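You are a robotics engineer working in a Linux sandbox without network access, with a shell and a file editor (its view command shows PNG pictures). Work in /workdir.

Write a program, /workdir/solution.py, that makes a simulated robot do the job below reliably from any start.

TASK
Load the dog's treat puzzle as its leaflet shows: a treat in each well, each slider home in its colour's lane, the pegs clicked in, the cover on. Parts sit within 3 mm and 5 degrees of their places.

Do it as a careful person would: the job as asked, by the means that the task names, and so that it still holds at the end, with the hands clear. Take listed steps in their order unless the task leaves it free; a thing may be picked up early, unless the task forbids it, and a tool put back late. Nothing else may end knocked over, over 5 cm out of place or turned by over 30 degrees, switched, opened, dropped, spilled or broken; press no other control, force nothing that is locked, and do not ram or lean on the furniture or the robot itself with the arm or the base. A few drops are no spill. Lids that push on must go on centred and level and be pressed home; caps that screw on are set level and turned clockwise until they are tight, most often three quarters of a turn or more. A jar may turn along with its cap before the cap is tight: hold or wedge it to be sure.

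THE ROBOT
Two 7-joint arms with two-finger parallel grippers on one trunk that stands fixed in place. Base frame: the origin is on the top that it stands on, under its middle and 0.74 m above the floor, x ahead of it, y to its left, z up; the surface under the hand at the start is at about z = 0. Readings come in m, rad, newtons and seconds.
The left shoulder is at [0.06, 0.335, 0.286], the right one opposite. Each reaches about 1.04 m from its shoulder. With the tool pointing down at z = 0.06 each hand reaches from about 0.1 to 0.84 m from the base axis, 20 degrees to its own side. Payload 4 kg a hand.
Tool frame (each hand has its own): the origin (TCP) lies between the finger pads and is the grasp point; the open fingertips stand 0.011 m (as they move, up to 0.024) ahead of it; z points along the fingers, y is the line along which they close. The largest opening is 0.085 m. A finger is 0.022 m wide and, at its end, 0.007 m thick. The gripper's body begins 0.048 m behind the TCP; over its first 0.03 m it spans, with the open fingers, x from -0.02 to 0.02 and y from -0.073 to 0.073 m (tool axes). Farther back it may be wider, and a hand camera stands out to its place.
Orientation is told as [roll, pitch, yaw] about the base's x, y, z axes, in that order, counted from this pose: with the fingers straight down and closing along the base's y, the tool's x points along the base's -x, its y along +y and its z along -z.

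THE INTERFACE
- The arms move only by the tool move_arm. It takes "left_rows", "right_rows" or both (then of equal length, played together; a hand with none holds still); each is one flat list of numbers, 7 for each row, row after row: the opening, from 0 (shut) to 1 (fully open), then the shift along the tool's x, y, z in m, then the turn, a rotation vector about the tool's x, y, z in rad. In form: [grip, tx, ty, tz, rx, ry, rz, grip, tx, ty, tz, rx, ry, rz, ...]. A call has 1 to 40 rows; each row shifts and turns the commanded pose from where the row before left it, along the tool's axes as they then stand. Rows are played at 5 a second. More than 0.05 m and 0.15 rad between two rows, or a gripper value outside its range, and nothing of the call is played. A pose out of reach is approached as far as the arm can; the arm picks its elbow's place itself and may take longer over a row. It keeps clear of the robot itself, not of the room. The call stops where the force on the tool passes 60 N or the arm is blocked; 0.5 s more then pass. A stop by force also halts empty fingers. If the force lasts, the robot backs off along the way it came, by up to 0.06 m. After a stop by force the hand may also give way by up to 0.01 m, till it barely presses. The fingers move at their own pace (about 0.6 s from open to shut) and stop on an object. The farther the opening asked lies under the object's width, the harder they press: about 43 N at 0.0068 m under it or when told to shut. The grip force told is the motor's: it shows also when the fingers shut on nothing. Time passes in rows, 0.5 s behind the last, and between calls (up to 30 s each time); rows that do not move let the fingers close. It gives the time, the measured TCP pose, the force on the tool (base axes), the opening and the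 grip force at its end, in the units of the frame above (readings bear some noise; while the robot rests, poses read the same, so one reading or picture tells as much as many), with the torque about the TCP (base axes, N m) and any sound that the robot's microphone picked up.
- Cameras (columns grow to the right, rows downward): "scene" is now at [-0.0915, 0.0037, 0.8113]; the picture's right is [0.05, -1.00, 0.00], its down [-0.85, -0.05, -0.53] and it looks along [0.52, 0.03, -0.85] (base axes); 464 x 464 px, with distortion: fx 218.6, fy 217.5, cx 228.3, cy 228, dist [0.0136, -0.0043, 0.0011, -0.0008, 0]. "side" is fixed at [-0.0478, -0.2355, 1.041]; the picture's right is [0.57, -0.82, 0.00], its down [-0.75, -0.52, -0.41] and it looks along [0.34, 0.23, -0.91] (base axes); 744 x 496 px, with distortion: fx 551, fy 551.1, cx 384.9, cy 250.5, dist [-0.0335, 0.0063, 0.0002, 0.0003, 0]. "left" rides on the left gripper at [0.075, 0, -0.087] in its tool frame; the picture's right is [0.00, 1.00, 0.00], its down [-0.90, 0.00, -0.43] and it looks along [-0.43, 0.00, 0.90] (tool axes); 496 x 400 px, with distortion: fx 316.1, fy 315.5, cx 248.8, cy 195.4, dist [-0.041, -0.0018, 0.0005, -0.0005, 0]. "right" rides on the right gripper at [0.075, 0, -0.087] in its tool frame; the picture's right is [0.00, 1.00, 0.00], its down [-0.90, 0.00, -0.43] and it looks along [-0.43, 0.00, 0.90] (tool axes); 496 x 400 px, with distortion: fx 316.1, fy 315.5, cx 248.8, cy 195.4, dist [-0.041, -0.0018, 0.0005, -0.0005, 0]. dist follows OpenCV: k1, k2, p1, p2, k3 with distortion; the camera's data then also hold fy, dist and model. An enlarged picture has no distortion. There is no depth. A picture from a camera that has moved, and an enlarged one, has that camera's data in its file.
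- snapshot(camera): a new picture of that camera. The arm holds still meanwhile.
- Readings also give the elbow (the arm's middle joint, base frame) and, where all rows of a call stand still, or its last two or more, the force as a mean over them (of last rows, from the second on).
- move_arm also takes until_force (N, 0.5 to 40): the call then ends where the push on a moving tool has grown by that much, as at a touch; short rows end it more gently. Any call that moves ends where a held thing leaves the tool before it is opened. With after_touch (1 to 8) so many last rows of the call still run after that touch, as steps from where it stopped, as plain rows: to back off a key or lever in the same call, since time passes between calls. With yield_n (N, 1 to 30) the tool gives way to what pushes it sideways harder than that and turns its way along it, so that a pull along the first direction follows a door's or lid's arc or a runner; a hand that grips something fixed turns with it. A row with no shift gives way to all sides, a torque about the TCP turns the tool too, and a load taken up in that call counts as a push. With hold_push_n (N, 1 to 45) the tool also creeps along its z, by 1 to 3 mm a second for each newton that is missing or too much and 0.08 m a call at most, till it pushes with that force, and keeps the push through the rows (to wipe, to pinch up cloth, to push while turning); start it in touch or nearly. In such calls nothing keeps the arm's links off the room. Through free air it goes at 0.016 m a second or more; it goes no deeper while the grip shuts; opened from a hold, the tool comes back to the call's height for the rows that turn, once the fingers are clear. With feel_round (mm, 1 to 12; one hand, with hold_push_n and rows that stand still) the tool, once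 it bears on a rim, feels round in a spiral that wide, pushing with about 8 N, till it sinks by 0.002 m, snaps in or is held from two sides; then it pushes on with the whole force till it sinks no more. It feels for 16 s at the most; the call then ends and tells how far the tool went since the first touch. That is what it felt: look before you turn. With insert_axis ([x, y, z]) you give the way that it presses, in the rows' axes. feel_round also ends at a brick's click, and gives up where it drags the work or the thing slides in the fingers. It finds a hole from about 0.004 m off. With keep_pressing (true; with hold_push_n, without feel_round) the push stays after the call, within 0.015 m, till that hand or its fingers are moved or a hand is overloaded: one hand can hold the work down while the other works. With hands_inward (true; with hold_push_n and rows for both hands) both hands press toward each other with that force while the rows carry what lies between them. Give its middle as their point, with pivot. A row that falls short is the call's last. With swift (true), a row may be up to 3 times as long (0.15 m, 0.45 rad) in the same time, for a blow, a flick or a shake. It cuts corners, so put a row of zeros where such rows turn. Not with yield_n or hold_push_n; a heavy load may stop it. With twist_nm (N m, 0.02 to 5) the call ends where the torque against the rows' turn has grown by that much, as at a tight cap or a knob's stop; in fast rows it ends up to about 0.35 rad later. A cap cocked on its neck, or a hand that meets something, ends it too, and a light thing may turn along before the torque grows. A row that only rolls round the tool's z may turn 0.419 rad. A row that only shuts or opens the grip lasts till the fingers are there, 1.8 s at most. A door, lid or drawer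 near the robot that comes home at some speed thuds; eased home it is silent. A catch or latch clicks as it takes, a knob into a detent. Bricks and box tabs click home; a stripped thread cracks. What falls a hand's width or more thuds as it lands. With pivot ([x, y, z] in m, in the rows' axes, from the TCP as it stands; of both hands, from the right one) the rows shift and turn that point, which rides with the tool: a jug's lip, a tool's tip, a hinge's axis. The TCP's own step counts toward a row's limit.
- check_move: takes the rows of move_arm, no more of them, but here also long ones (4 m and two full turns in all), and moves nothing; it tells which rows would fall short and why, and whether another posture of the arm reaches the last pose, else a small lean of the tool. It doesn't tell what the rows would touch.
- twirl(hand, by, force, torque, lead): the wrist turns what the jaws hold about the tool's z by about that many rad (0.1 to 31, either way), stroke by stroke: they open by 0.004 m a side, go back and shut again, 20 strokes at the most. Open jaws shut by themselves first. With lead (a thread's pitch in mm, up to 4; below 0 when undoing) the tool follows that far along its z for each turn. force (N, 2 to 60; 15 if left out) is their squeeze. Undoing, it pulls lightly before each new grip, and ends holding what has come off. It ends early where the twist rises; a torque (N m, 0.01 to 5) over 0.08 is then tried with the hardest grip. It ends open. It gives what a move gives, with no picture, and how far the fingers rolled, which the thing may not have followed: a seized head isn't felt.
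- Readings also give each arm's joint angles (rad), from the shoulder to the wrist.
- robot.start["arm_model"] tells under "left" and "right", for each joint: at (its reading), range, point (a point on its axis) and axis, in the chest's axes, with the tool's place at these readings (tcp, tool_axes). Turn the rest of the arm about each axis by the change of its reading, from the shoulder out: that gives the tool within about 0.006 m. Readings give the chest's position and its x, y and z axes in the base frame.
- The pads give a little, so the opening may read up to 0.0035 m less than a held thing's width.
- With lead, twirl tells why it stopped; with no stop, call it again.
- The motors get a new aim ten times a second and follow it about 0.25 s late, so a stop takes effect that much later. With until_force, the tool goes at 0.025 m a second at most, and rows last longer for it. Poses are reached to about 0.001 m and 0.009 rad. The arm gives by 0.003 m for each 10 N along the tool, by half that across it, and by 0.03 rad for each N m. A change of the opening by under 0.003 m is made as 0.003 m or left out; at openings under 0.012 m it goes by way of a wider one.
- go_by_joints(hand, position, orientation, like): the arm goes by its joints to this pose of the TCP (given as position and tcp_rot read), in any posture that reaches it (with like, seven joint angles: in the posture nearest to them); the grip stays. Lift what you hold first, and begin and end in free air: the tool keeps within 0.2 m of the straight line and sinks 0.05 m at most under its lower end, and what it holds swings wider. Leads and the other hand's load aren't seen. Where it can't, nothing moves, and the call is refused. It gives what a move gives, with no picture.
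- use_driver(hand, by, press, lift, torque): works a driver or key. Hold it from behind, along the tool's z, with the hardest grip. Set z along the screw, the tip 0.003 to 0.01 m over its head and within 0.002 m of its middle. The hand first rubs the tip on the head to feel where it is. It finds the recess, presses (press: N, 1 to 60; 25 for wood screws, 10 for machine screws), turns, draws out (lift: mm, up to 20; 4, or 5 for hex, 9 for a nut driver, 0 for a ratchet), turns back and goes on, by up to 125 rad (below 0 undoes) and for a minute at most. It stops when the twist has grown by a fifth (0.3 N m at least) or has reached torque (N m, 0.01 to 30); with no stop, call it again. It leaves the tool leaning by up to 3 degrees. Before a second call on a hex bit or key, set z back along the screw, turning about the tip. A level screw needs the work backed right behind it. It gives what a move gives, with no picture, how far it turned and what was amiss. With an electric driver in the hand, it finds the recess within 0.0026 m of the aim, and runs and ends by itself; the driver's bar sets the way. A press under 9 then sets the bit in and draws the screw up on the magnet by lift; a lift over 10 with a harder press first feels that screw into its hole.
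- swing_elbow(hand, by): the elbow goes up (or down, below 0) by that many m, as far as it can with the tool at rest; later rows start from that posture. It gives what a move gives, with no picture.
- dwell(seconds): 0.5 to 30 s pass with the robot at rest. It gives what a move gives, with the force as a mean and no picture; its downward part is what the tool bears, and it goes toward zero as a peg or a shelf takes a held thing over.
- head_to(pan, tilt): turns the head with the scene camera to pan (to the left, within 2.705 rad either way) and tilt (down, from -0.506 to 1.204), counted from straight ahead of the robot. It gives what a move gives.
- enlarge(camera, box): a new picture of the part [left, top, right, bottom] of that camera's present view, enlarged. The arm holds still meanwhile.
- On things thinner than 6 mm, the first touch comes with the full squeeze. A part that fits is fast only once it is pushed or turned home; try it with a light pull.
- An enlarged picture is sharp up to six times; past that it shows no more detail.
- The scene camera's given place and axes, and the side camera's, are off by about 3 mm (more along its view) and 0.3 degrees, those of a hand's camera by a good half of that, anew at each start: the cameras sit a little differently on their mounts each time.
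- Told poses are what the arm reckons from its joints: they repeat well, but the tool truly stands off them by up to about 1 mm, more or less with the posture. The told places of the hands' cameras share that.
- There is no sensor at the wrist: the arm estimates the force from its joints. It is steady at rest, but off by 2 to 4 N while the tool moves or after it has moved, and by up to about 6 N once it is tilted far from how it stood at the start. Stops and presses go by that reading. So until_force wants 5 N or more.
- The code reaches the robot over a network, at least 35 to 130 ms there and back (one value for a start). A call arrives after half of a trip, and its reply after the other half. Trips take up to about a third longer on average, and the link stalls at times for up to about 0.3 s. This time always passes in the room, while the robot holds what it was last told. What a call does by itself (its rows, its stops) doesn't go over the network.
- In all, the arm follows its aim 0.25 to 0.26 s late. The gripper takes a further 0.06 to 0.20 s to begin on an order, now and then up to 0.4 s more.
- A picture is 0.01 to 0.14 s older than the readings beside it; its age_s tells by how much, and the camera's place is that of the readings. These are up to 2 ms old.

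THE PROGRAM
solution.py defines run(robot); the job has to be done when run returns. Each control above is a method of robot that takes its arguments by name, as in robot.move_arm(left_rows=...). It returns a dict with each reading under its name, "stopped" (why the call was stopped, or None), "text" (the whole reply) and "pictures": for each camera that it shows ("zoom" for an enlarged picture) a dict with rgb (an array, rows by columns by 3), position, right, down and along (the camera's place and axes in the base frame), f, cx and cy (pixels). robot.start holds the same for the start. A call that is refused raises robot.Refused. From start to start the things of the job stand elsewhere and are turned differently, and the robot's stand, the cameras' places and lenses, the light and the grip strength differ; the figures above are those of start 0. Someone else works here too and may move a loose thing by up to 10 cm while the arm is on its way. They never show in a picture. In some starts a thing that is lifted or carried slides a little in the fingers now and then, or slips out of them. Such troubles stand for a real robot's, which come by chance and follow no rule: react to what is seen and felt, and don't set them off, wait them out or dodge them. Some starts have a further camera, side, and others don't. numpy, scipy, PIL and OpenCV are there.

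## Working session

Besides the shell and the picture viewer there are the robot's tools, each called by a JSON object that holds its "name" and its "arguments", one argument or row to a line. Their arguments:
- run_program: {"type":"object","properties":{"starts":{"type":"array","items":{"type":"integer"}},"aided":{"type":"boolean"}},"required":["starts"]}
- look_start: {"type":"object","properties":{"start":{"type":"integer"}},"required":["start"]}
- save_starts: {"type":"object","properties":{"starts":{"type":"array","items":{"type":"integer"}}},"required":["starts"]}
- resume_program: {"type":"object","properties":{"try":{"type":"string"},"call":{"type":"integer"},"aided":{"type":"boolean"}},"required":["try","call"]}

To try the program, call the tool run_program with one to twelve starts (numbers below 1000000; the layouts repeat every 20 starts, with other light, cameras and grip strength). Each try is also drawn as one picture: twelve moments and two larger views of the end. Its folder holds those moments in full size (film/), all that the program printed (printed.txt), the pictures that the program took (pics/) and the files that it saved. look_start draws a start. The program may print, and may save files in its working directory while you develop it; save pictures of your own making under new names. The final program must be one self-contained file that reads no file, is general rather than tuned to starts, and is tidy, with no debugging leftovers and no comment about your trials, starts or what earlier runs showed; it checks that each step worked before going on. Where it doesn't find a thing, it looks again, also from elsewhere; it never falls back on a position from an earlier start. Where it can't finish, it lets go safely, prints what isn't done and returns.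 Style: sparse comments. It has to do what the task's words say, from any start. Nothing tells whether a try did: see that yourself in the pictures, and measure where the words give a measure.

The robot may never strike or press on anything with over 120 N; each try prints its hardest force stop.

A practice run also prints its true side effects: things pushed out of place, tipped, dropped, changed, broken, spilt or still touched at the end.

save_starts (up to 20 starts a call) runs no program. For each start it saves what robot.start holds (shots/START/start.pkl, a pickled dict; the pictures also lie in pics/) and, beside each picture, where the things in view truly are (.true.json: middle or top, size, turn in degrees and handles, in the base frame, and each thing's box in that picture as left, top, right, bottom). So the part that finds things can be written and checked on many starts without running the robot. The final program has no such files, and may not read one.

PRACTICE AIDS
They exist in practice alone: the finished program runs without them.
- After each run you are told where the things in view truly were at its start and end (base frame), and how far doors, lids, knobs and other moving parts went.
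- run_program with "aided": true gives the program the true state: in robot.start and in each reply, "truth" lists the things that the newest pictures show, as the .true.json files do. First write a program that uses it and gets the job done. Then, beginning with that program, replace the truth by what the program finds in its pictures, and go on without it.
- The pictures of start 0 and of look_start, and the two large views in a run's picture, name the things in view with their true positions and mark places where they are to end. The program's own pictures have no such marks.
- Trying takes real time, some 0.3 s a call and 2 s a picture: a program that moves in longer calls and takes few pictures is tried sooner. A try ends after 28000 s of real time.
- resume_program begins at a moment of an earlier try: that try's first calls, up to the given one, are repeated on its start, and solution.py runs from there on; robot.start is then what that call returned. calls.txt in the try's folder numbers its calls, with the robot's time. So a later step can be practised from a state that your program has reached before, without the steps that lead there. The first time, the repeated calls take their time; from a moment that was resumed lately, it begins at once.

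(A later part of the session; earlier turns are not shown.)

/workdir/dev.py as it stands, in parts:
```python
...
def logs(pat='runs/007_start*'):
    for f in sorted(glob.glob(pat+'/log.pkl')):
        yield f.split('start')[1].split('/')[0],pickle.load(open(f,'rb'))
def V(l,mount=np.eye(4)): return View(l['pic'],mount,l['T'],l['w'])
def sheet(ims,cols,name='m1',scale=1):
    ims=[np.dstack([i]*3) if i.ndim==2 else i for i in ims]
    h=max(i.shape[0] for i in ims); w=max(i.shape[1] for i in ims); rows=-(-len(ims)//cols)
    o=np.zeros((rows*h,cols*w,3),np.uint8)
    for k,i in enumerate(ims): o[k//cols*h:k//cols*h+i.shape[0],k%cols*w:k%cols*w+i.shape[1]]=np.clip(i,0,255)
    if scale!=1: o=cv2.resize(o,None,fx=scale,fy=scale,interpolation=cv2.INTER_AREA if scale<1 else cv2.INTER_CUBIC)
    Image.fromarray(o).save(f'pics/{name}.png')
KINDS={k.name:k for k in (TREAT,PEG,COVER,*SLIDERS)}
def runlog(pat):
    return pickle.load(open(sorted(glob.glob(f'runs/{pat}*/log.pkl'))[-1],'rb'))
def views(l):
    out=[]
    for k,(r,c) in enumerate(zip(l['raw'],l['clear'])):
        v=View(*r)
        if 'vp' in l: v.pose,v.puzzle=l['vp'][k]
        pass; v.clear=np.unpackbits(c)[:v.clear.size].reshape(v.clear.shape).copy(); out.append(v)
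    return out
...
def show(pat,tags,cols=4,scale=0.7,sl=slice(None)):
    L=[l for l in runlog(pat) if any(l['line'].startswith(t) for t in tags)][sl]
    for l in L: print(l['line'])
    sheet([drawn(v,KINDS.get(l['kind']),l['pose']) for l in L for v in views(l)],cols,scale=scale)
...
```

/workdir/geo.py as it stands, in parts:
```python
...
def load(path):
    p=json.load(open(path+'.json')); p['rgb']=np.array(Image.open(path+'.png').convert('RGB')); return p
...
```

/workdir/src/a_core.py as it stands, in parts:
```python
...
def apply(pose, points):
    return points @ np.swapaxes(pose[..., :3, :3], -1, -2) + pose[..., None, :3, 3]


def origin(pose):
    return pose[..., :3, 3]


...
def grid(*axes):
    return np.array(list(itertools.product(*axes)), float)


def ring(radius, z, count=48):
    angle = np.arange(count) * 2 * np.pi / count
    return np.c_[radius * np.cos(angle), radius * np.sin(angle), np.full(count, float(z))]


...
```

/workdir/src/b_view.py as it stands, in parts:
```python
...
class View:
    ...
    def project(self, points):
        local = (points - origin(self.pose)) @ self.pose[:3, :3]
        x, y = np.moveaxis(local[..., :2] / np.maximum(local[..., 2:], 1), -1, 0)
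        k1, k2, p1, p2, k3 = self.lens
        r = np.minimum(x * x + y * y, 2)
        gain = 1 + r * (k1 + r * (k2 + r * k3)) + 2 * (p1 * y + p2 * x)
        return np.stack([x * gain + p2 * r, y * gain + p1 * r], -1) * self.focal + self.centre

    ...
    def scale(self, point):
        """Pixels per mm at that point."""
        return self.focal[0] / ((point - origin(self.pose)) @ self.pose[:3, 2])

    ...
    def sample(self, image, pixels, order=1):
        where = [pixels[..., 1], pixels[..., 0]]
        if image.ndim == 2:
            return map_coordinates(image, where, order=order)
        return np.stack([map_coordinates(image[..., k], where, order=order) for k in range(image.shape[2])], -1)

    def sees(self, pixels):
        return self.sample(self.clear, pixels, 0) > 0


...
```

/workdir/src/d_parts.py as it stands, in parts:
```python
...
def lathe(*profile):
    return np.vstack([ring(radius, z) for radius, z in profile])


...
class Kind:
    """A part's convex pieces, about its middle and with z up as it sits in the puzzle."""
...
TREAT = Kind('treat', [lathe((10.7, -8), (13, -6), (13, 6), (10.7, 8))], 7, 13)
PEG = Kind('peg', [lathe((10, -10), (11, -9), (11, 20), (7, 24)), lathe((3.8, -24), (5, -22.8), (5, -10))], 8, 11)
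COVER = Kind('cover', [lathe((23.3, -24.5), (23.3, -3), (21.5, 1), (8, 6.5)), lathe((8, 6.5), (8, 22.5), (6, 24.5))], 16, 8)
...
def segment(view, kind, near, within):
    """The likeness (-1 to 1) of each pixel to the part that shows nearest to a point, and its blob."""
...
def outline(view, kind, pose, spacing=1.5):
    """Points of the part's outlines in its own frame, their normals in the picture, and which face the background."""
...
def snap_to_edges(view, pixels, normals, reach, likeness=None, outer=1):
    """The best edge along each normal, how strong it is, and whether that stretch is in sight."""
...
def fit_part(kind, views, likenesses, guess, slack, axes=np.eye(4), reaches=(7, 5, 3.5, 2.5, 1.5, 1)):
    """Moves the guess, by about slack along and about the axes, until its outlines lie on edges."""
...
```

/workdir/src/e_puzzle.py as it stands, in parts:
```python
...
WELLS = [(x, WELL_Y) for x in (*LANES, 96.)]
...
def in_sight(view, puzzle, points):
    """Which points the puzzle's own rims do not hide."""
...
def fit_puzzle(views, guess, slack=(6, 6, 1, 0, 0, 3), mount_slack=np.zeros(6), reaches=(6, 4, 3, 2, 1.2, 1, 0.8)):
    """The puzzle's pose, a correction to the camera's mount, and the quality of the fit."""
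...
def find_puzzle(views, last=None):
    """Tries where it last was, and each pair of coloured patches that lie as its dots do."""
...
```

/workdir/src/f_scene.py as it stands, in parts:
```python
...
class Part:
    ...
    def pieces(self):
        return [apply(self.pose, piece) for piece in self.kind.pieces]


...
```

View /workdir/pics/m1.png

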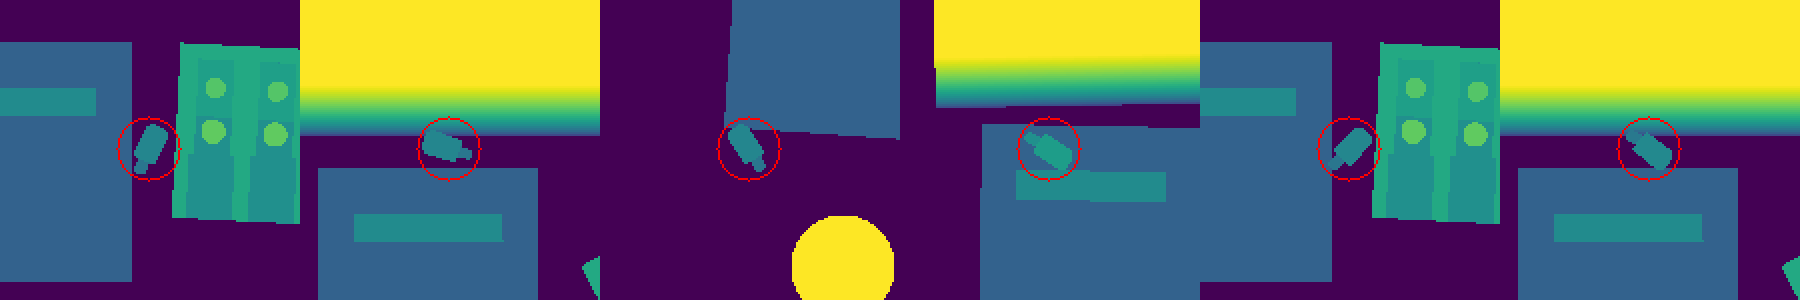

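{"name": "run_program", "arguments": {
  "starts": [47,42],
  "aided": true
}}

```text
start 47: the program ran to its end; ended at 1262 s after 640 calls; force stops 0; side effects: none; picture: runs/010_start47/film.png
truly, at the start (base frame, m): treat puzzle middle [0.397, 0.037, 0.019], turned -89.0 degrees; round dog treat middle [0.237, 0.386, 0.018], turned -17.0 degrees; round dog treat middle [0.311, 0.32, 0.018], turned 172.0 degrees; round dog treat middle [0.336, 0.247, 0.018], turned -16.0 degrees; round dog treat middle [0.284, 0.411, 0.018], turned -47.0 degrees; red slider middle [0.327, -0.25, 0.025], turned -47.0 degrees; yellow slider middle [0.244, -0.351, 0.022], turned 60.0 degrees; blue slider middle [0.397, -0.333, 0.025], turned 152.0 degrees; round cover middle [0.402, -0.155, 0.035], turned 108.0 degrees; locking peg middle [0.339, 0.386, 0.021], turned 112.0 degrees; locking peg middle [0.443, 0.355, 0.021], turned 47.0 degrees; locking peg middle [0.364, 0.334, 0.021], turned -17.0 degrees; oil lamp leaflet middle [0.619, -0.2, 0.133], turned -90.0 degrees; treat board middle [0.349, 0.315, 0.012], turned -86.0 degrees; treat puzzle leaflet middle [0.622, 0.286, 0.133], turned -90.0 degrees; slider board middle [0.345, -0.225, 0.005], turned -90.0 degrees
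truly, at the end (base frame, m): treat puzzle middle [0.397, 0.037, 0.019], turned -89.0 degrees; round dog treat middle [0.441, 0.005, 0.031], turned -73.0 degrees; round dog treat middle [0.44, 0.073, 0.015], turned -106.0 degrees; round dog treat middle [0.439, 0.128, 0.015], turned -91.0 degrees; round dog treat middle [0.441, 0.01, 0.015], turned -26.0 degrees; red slider middle [0.327, -0.25, 0.025], turned -47.0 degrees; yellow slider middle [0.244, -0.351, 0.022], turned 60.0 degrees; blue slider middle [0.397, -0.333, 0.025], turned 152.0 degrees; round cover middle [0.402, -0.155, 0.035], turned 108.0 degrees; locking peg middle [0.337, 0.385, 0.021], turned -162.0 degrees; locking peg middle [0.443, 0.356, 0.021], turned 134.0 degrees; locking peg middle [0.363, 0.33, 0.021], turned -106.0 degrees; treat board middle [0.349, 0.315, 0.012], turned -86.0 degrees; slider board middle [0.345, -0.225, 0.005], turned -90.0 degrees
Setback: the treat does not sit right
Setback: the treat does not sit right
Setback: the treat does not sit right
Not done: a treat in well 3, a treat in well 4, the red slider home, the yellow slider home, the blue slider home, the peg behind the red slider, the peg behind the yellow slider, the peg behind the blue slider, the cover on

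start 42: the program ran to its end; ended at 893 s after 426 calls; force stops 0; side effects: none; picture: runs/010_start42/film.png
truly, at the start (base frame, m): treat puzzle middle [0.315, -0.15, 0.019], turned -90.0 degrees; round dog treat middle [0.366, 0.128, 0.018], turned -152.0 degrees; round dog treat middle [0.228, 0.196, 0.018], turned 75.0 degrees; round dog treat middle [0.166, 0.074, 0.018], turned 37.0 degrees; round dog treat middle [0.349, 0.217, 0.018], turned 108.0 degrees; red slider middle [0.383, -0.526, 0.025], turned 39.0 degrees; yellow slider middle [0.303, -0.355, 0.025], turned -76.0 degrees; blue slider middle [0.22, -0.503, 0.025], turned -64.0 degrees; round cover middle [0.361, -0.443, 0.035], turned -111.0 degrees; locking peg middle [0.331, 0.08, 0.021], turned 100.0 degrees; locking peg middle [0.245, 0.057, 0.021], turned 52.0 degrees; locking peg middle [0.183, 0.025, 0.019], turned -37.0 degrees; oil lamp leaflet middle [0.569, -0.4, 0.133], turned -90.0 degrees; treat puzzle leaflet middle [0.541, 0.138, 0.133], turned -95.0 degrees; slider board middle [0.294, -0.461, 0.005], turned -79.0 degrees; treat board middle [0.255, 0.162, 0.012], turned -76.0 degrees
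truly, at the end (base frame, m): treat puzzle middle [0.315, -0.15, 0.019], turned -90.0 degrees; round dog treat middle [0.359, -0.123, 0.015], turned -74.0 degrees; round dog treat middle [0.228, 0.196, 0.018], turned 75.0 degrees; round dog treat middle [0.359, -0.057, 0.015], turned 13.0 degrees; round dog treat middle [0.359, -0.185, 0.015], turned -20.0 degrees; red slider middle [0.383, -0.526, 0.025], turned 39.0 degrees; yellow slider middle [0.303, -0.355, 0.025], turned -76.0 degrees; blue slider middle [0.22, -0.503, 0.025], turned -64.0 degrees; round cover middle [0.361, -0.443, 0.035], turned -111.0 degrees; locking peg middle [0.331, 0.08, 0.021], turned 100.0 degrees; locking peg middle [0.245, 0.057, 0.021], turned 52.0 degrees; locking peg middle [0.184, 0.025, 0.019], turned -36.0 degrees; slider board middle [0.294, -0.461, 0.005], turned -79.0 degrees; oil lamp leaflet middle [0.569, -0.4, 0.133], turned -90.0 degrees; treat board middle [0.255, 0.162, 0.012], turned -76.0 degrees; treat puzzle leaflet middle [0.541, 0.138, 0.133], turned -95.0 degrees
Setback: the treat does not sit right
Setback: the treat does not sit right
Setback: the treat does not sit right
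Not done: a treat in well 3, a treat in well 4, the red slider home, the yellow slider home, the blue slider home, the peg behind the red slider, the peg behind the yellow slider, the peg behind the blue slider, the cover on
```

```bash
cd /workdir; grep -E 'inplace|SETB|EVENT|down|felt' runs/010_start47/notes.txt | cut -c1-130 | head -24; grep -A22 -m1 'plan ' runs/010_start47/notes.txt | cut -c1-130; python3 -c "
from dev import *
show('010_start47',['inplace'],4,0.6,slice(0,4))"
```

```text
124 271 down None [-0.35 -0.32  0.3 ] [-0.8  0.   1. ] 
133 280 inplace a treat in well 1 [ 2.43 -0.05  0.02] 1.98 0.81
159 319 down None [-0.4   0.12 -0.63] [-1.1  0.6  1. ] 
168 332 inplace a treat in well 2 [-4.03 -0.06 -0.23] 0.49 0.89
219 400 down None [-0.17 -0.13 -0.73] [1.2 2.  0.2] 
228 409 inplace a treat in well 3 [-1.73 -2.16  3.2 ] 0.90 0.38
228 409 SETBACK the treat does not sit right
325 648 inplace a treat in well 3 [-2.03 -2.69  5.38] 1.97 0.00
347 675 down None [-0.24  0.07 -0.53] [ 1.1 -1.4 -0.1] 
356 686 inplace a treat in well 3 [-2.81 -2.19  7.77] 4.03 0.00
356 686 SETBACK the treat does not sit right
453 941 inplace a treat in well 4 [-0.  0.  0.] 0.00 0.00
462 953 inplace a treat in well 3 [-3.25  0.03  6.52] 0.82 0.00
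526 1074 inplace a treat in well 4 [ 0.1  -0.13 10.81] 0.88 0.00
629 1243 down None [-0.28  0.04  0.21] [ 0.  -2.1  0.7] 
638 1256 inplace a treat in well 3 [1.79 0.54 3.46] 1.02 0.27
638 1256 SETBACK the treat does not sit right
100 242 plan a treat in well 1 0.00 2.83 []
103 251 pregrasp left 0.00 [-0.23 -0.21 -0.42] 0.98
106 254 reach [-0.67 -0.24  0.05] [ 0.9 -0.4 -1.2]
107 255 reach [0.43 0.96 0.25] [-1.3 -1.3 -1.6]
108 256 reach [ 0.23 -0.24  0.15] [-1.9 -1.9 -1.1]
109 257 gripped 24.80 [-1.9 -2.  -1. ] [ 0.23 -0.14  0.15]
112 259 hold [-0.8  -0.26  0.06] [0.   0.01 0.  ] 0.85
112 259 hold [-2.37 -0.34  2.77] [ 0.09 -8.87  0.  ] 1.00
114 264 hold [ 0.11  1.3  -0.02] [-0.  0.  0.] 0.97
114 264 hold [ 0.73  1.37 -0.79] [-0.18 -0.89  0.  ] 0.98
115 264 puzzle [-1.16 -1.09  0.03] 0.77
116 265 reach [-0.08  0.25  0.82] [ 0.  -0.5  1.1]
117 266 reach [-0.08  0.05 -0.48] [ 0.5 -1.2  1.1]
118 267 reach [0.12 0.15 0.52] [ 0.2 -1.3 -0.2]
119 267 hold [-0.12  0.11 -0.  ] [ 0. -0. -0.] 0.98
119 267 hold [ 0.39  0.14 -0.54] [ 0.18 -3.07 -0.  ] 0.99
120 267 puzzle [-0.2   0.01  0.01] 0.79
121 268 reach [-0.45  0.18 -0.4 ] [-0.8 -1.4  0.6]
122 268 reach [0.35 0.08 0.3 ] [-0.8 -0.9  1.4]
123 269 reach [ 0.35 -0.42 -0.1 ] [-1.3 -2.2 -0.3]
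124 271 down None [-0.35 -0.32  0.3 ] [-0.8  0.   1. ] 
130 277 puzzle [0.03 0.34 0.  ] 0.78
133 280 puzzle [ 0.33 -0.09 -0.03] 0.84
inplace a treat in well 1 [ 2.43 -0.05  0.02] 1.98 0.81
inplace a treat in well 2 [-4.03 -0.06 -0.23] 0.49 0.89
inplace a treat in well 3 [-1.73 -2.16  3.2 ] 0.90 0.38
inplace a treat in well 3 [-2.03 -2.69  5.38] 1.97 0.00
```

View /workdir/pics/m1.png

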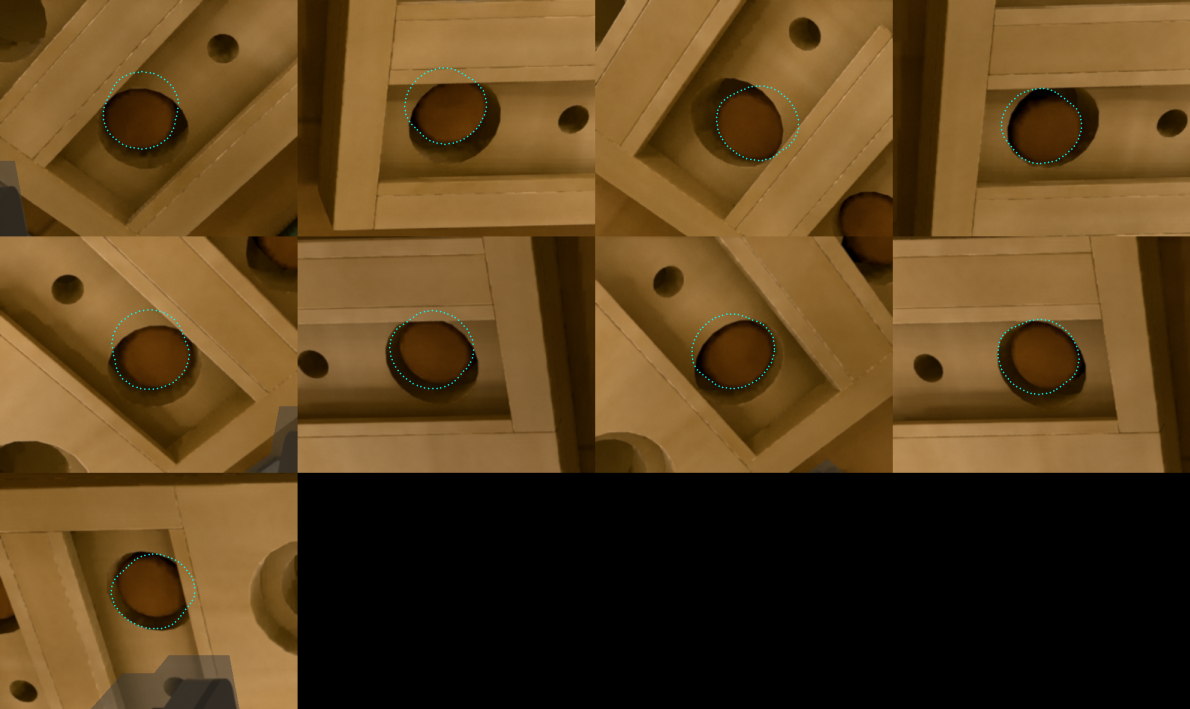

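```bash
cd /workdir && cat > t6.py <<'EOF'
from dev import *
from scipy.optimize import minimize
import sys
kind=KINDS[sys.argv[1]]
sets=[]
for pat in ('010_start47','010_start42'):
    L=runlog(pat)
    for l in [l for l in L if l['tag']=='inspect' and l['kind']==kind.name][:4]:
        vs=views(l); sets.append((vs,[segment(v,kind,origin(l['pose']),10)[0] for v in vs],l['pose']))
    del L
def build(p):
    if kind is TREAT: return Kind('treat',[lathe((p[0],-8),(p[1],-p[2]),(p[1],p[3]),(p[4],p[5]))],7,13).pieces
    if kind is PEG: return [lathe((p[0],-10),(11,-10+p[1]),(11,p[2]),(p[3],24)),lathe((p[4],-24),(p[5],-24+p[6]),(p[5],-10))]
    if kind is COVER: return [lathe((p[0],-24.5),(p[0],p[1]),(p[2],p[3]),(p[4],p[5])),lathe((p[6],p[5]),(p[6],p[7]),(p[8],24.5))]
p=np.array({TREAT:[10.7,13,6,6,10.7,8],PEG:[10,1,20,7,3.8,5,1.2],COVER:[23.3,-3,21.5,1,8,6.5,8,22.5,6]}[kind])
def resid(p,data):
    kind.pieces=build(p); r=[]
    for v,pose,idx,nrm,edges,w in data:
        # support function of the silhouette along each normal
        for k in range(len(kind.pieces)):
            u=v.project(apply(pose,kind.pieces[k])); m=idx==k
            r.append(((u@nrm[m].T).max(0)-(edges[m]*nrm[m]).sum(1))/v.scale(origin(pose))*w[m])
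    return np.concatenate(r)
from scipy.optimize import least_squares
for it in range(6):
    kind.pieces=build(p); data=[]; qs=[]; zs=[]
    for vs,lk,pose in sets:
        pose,q=fit_part(kind,vs,lk,pose,np.array([3,3,3,0,0,3] if kind is not PEG else [3,3,3,3,3,3]),reaches=(2,1.5,1)); qs.append(q); zs.append(pose[2,3])
        for v,l in zip(vs,lk):
            pts,nrm,outer=outline(v,kind,pose); e,s,ok=snap_to_edges(v,v.project(apply(pose,pts)),nrm,1.2*v.scale(origin(pose)),l,outer); ok&=outer&(s>.6)
            idx=np.zeros(len(pts),int) if kind is TREAT else (pts[:,2]<-10.01 if kind is PEG else (pts[:,2]>p[5]+.01)).astype(int)
            data.append((v,pose,idx[ok],nrm[ok],e[ok],np.ones(ok.sum())))
    print(p.round(2),np.round(qs,2),np.round(zs,1),np.std(resid(p,data)).round(3))
    p0=p; p=least_squares(lambda p:np.r_[resid(p,data),0.5*(p-p0)],p,loss='soft_l1',f_scale=.2).x
EOF
export OMP_NUM_THREADS=1; python3 t6.py treat; python3 t6.py peg; python3 t6.py cover
cat > t7.py <<'EOF'
from dev import *
def feat(v,P,x,y):
    a=v.project(apply(P,np.r_[ring(5,23,12),ring(2.5,23,6)]+[x,y,0])); b=v.project(apply(P,np.array([[x+d,80,38] for d in range(-20,21,4)],float)))
    if not(v.sees(a).all() and v.sees(b).all()): return
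    s=origin(v.pose)-apply(P,np.array([[x,y,23.]]))[0]
    if norm(s[:2])>0.8*s[2] or v.scale(origin(P))<0.9: return
    return [np.median(v.sample(f,a))-np.median(v.sample(f,b)) for f in (v.redness,v.warmth,np.log(v.rgb[...,0]))]
for pat in ('010_start47','010_start42'):
    F={0:[],1:[]}
    for l in runlog(pat):
        if l['tag']=='puzzle' and l['truth']:
            v=views(l)[0]
            for k,(x,y) in enumerate(WELLS):
                c=apply(l['pose'],np.array([[x,y,15.]]))[0]; f=feat(v,l['pose'],x,y)
                if f: F[int(any(norm(np.array(t['centre'])*1000-c)<8 for t in l['truth']))].append(f)
    for k in F: print(pat,k,len(F[k]),np.percentile(F[k],[0,10,50,90,100],0).T.round(2).tolist())
M=pickle.load(open('mounts.pkl','rb'))
for n,d in logs():
    F=[]
    for l in d['log'][5:]:
        if l['tag']=='part': continue
        v=V(l,M[n,l['arm']])
        try: P=fit_puzzle([v],find_puzzle([v]))[0]
        except Retry: continue
        F+=[f for f in (feat(v,P,x,y) for x,y in WELLS) if f]
    print(n,len(F),np.percentile(F,[0,50,100],0).T.round(2).tolist())
EOF
python3 t7.py
```

```text
[10.7 13.   6.   6.  10.7  8. ] [0.86 0.76 0.65 0.84 0.85 0.85 0.87 0.76] [18.2 18.6 18.3 18.6 18.7 19.1 18.4 19.2] 0.311
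[10.7  12.9   5.58  5.85 10.7   8.  ] [0.9  0.83 0.72 0.86 0.93 0.89 0.94 0.81] [18.2 18.6 18.3 18.6 18.6 19.1 18.5 19.2] 0.307
[10.7  12.9   5.55  5.82 10.7   8.  ] [0.9  0.83 0.72 0.86 0.93 0.9  0.94 0.81] [18.2 18.6 18.4 18.6 18.6 19.1 18.5 19.3] 0.308
[10.7  12.9   5.56  5.81 10.7   8.  ] [0.9  0.83 0.72 0.86 0.92 0.89 0.94 0.81] [18.2 18.6 18.4 18.6 18.6 19.1 18.5 19.3] 0.308
[10.7  12.9   5.56  5.8  10.7   8.  ] [0.9  0.83 0.72 0.86 0.93 0.89 0.94 0.81] [18.2 18.6 18.4 18.6 18.6 19.1 18.5 19.3] 0.307
[10.7  12.9   5.57  5.79 10.7   8.  ] [0.9  0.83 0.72 0.86 0.93 0.89 0.94 0.81] [18.2 18.6 18.4 18.6 18.7 19.1 18.5 19.3] 0.309
[10.   1.  20.   7.   3.8  5.   1.2] [0.81 0.75 0.78 0.85 0.84 0.79 0.84 0.86] [21.6 21.6 21.5 21.2 21.7 20.2 21.9 21.8] 0.351
[ 9.98  1.13 19.72  6.96  3.36  5.05  1.35] [0.8  0.75 0.78 0.83 0.84 0.8  0.84 0.87] [21.6 21.6 21.5 21.2 21.7 20.2 22.  21.8] 0.357
[10.    1.14 19.82  6.83  2.38  5.06  1.23] [0.79 0.73 0.76 0.82 0.84 0.78 0.84 0.87] [21.7 21.7 21.5 21.2 21.7 20.2 22.  21.8] 0.366
[ 9.99  1.1  19.89  6.79  1.64  5.06  1.16] [0.79 0.73 0.75 0.82 0.84 0.79 0.84 0.87] [21.7 21.6 21.5 21.2 21.7 20.2 21.9 21.8] 0.366
[ 9.98  1.04 19.94  6.78  1.92  5.06  1.15] [0.79 0.73 0.75 0.82 0.84 0.78 0.84 0.87] [21.7 21.6 21.5 21.2 21.7 20.2 21.9 21.8] 0.364
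[10.    1.11 19.66  6.85  1.52  5.06  1.09] [0.79 0.73 0.75 0.81 0.84 0.78 0.84 0.87] [21.7 21.6 21.5 21.2 21.7 20.2 22.  21.8] 0.368
[23.3 -3.  21.5  1.   8.   6.5  8.  22.5  6. ] [0.88 0.86 0.87 0.87 0.84 0.89] [36.6 36.4 36.5 36.6 36.3 36.6] 0.39
[23.41 -4.26 21.08  2.39  8.    6.5  10.07 18.56  5.85] [0.91 0.9  0.91 0.91 0.87 0.91] [36.7 36.4 36.5 36.4 36.4 36.6] 0.323
[23.44 -4.92 21.17  2.37  8.    6.5   9.67 18.36  5.33] [0.93 0.91 0.91 0.92 0.88 0.91] [36.6 36.3 36.4 36.3 36.3 36.4] 0.31
[23.42 -4.98 21.33  2.19  8.    6.5   9.67 18.36  5.33] [0.93 0.92 0.92 0.92 0.87 0.91] [36.5 36.2 36.4 36.2 36.3 36.3] 0.307
[23.41 -4.72 21.36  2.22  8.    6.5   9.67 18.36  5.33] [0.93 0.92 0.92 0.92 0.87 0.91] [36.5 36.1 36.3 36.1 36.2 36.3] 0.311
[23.4  -4.54 21.35  2.29  8.    6.5   9.67 18.36  5.33] [0.93 0.92 0.92 0.92 0.87 0.92] [36.4 36.1 36.2 36.1 36.1 36.2] 0.311
010_start47 0 26 [[0.11, 0.11, 0.12, 0.14, 0.18], [0.84, 0.86, 1.02, 1.11, 1.16], [-1.38, -1.21, -1.02, -0.93, -0.89]]
010_start47 1 41 [[0.21, 0.22, 0.27, 0.28, 0.29], [0.69, 0.73, 1.0, 1.13, 1.19], [-0.71, -0.59, -0.5, -0.13, -0.08]]
010_start42 0 11 [[0.11, 0.12, 0.13, 0.17, 0.22], [0.93, 0.99, 1.14, 1.2, 1.21], [-1.66, -1.48, -1.11, -1.08, -1.07]]
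010_start42 1 16 [[0.25, 0.26, 0.28, 0.3, 0.3], [0.8, 0.88, 1.0, 1.08, 1.11], [-0.67, -0.65, -0.62, -0.49, -0.42]]
40 17 [[0.13, 0.16, 0.24], [0.56, 0.94, 1.27], [-1.3, -1.02, -0.8]]
41 23 [[0.12, 0.15, 0.25], [0.59, 1.02, 1.3], [-1.31, -1.11, -0.85]]
42 22 [[0.12, 0.14, 0.19], [0.65, 1.06, 1.25], [-1.55, -1.23, -1.04]]
43 21 [[0.12, 0.15, 0.23], [0.72, 1.01, 1.27], [-1.46, -1.13, -0.97]]
44 23 [[0.13, 0.15, 0.29], [0.83, 1.14, 1.34], [-1.71, -1.27, -1.09]]
45 21 [[0.15, 0.17, 0.26], [0.73, 1.14, 1.41], [-1.39, -1.13, -0.99]]
46 20 [[0.14, 0.19, 0.24], [1.06, 1.17, 1.32], [-1.87, -1.49, -1.22]]
49 18 [[0.14, 0.16, 0.27], [0.81, 1.03, 1.32], [-1.35, -1.18, -0.93]]
50 23 [[0.14, 0.17, 0.27], [0.84, 1.16, 1.5], [-1.28, -1.04, -0.83]]
51 21 [[0.1, 0.12, 0.18], [0.9, 1.11, 1.23], [-1.5, -1.15, -0.91]]
54 17 [[0.15, 0.19, 0.28], [0.88, 1.19, 1.32], [-1.64, -1.35, -1.27]]
55 17 [[0.09, 0.11, 0.28], [0.53, 0.79, 1.04], [-1.06, -0.88, -0.78]]
```

```bash
cd /workdir && cat > t7.py <<'EOF'
from dev import *
def feat(v,P,x,y):
    s=origin(v.pose)-apply(P,np.array([[x,y,23.]]))[0]
    if norm(s[:2])>0.8*s[2] or v.scale(origin(P))<0.9 or not v.sees(v.project(apply(P,ring(18,26)+[x,y,0]))).all(): return
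    tops=grid(range(-4,5),range(-4,5),(23,)); tops=tops[norm(tops[:,:2],axis=1)<4.5]+[x,y,0]
    out=[]
    for im in (np.log(v.rgb[...,0]+4),v.redness,np.log(v.rgb[...,0]+4)+3*v.redness):
        def level(pattern):
            p=(tops[:,None]+pattern).reshape(-1,3); w=in_sight(v,P,p).reshape(len(tops),-1)
            return (v.sample(im,v.project(apply(P,p))).reshape(w.shape)*w).sum(1)/np.maximum(w.sum(1),1),w.sum(1)
        a,_=level(np.r_[ring(9,0,16),ring(4,0,6)]); b,n=level(ring(14.2,-2,32))
        out.append(np.where(n>=6,a-b,-9).max())
    return out
for pat in ('010_start47','010_start42'):
    F={0:[],1:[]}
    for l in runlog(pat):
        if l['tag']=='puzzle' and l['truth']:
            v=views(l)[0]
            for k,(x,y) in enumerate(WELLS):
                c=apply(l['pose'],np.array([[x,y,15.]]))[0]; f=feat(v,l['pose'],x,y)
                if f: F[sum(norm((np.array(t['centre'])*1000-c)[:2])<8 and t['centre'][2]<.033 for t in l['truth'] if 'dog' in t['name'])>0].append(f)
    for k in F: print(pat,k,len(F[k]),np.percentile(F[k],[0,10,50,90,100],0).T.round(2).tolist())
M=pickle.load(open('mounts.pkl','rb')); F=[]
for n,d in logs():
    for l in d['log'][5:]:
        if l['tag']=='part': continue
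        v=V(l,M[n,l['arm']])
        try: P=fit_puzzle([v],find_puzzle([v]))[0]
        except Retry: continue
        F+=[f for f in (feat(v,P,x,y) for x,y in WELLS) if f]
print(len(F),np.percentile(F,[0,10,50,90,100],0).T.round(2).tolist())
EOF
export OMP_NUM_THREADS=1; python3 t7.py; python3 -c "
from dev import *
L=runlog('010_start47'); ims=[]
for k in (TREAT,PEG,COVER):
    l=[l for l in L if l['tag']=='inspect' and l['kind']==k.name][0]
    for v in views(l):
        u=v.project(origin(l['pose'])).astype(int); h=int(v.scale(origin(l['pose']))*(k.radius+3)); im=cv2.copyMakeBorder(np.clip(v.rgb*1.3,0,255).astype(np.uint8),200,200,200,200,0)[u[1]+200-h:u[1]+200+h,u[0]+200-h:u[0]+200+h]
        im=cv2.resize(im,(400,400),interpolation=cv2.INTER_CUBIC)
        for p in (v.project(apply(l['pose'],outline(v,k,l['pose'])[0]))-u+h+.5)*200/h-.5: cv2.circle(im,tuple(p.round().astype(int)),1,(0,255,255),-1)
        ims.append(im)
sheet(ims,3,scale=.85)"
```

```text
010_start47 0 30 [[0.03, 0.08, 0.24, 0.49, 0.56], [0.01, 0.02, 0.03, 0.04, 0.05], [-0.02, 0.0, 0.06, 0.21, 0.25]]
010_start47 1 45 [[0.36, 0.67, 0.95, 1.3, 1.44], [-0.0, 0.06, 0.09, 0.13, 0.17], [0.26, 0.52, 0.8, 1.1, 1.44]]
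010_start42 0 17 [[-0.02, -0.01, 0.12, 0.45, 0.59], [0.02, 0.03, 0.03, 0.04, 0.04], [-0.06, -0.05, 0.03, 0.17, 0.23]]
010_start42 1 18 [[0.41, 0.52, 0.69, 0.98, 1.25], [0.04, 0.06, 0.09, 0.12, 0.13], [0.66, 0.67, 0.77, 0.93, 0.94]]
261 [[-0.19, 0.03, 0.2, 0.41, 0.64], [-0.01, 0.02, 0.04, 0.07, 0.14], [-0.13, -0.03, 0.06, 0.16, 0.28]]
```

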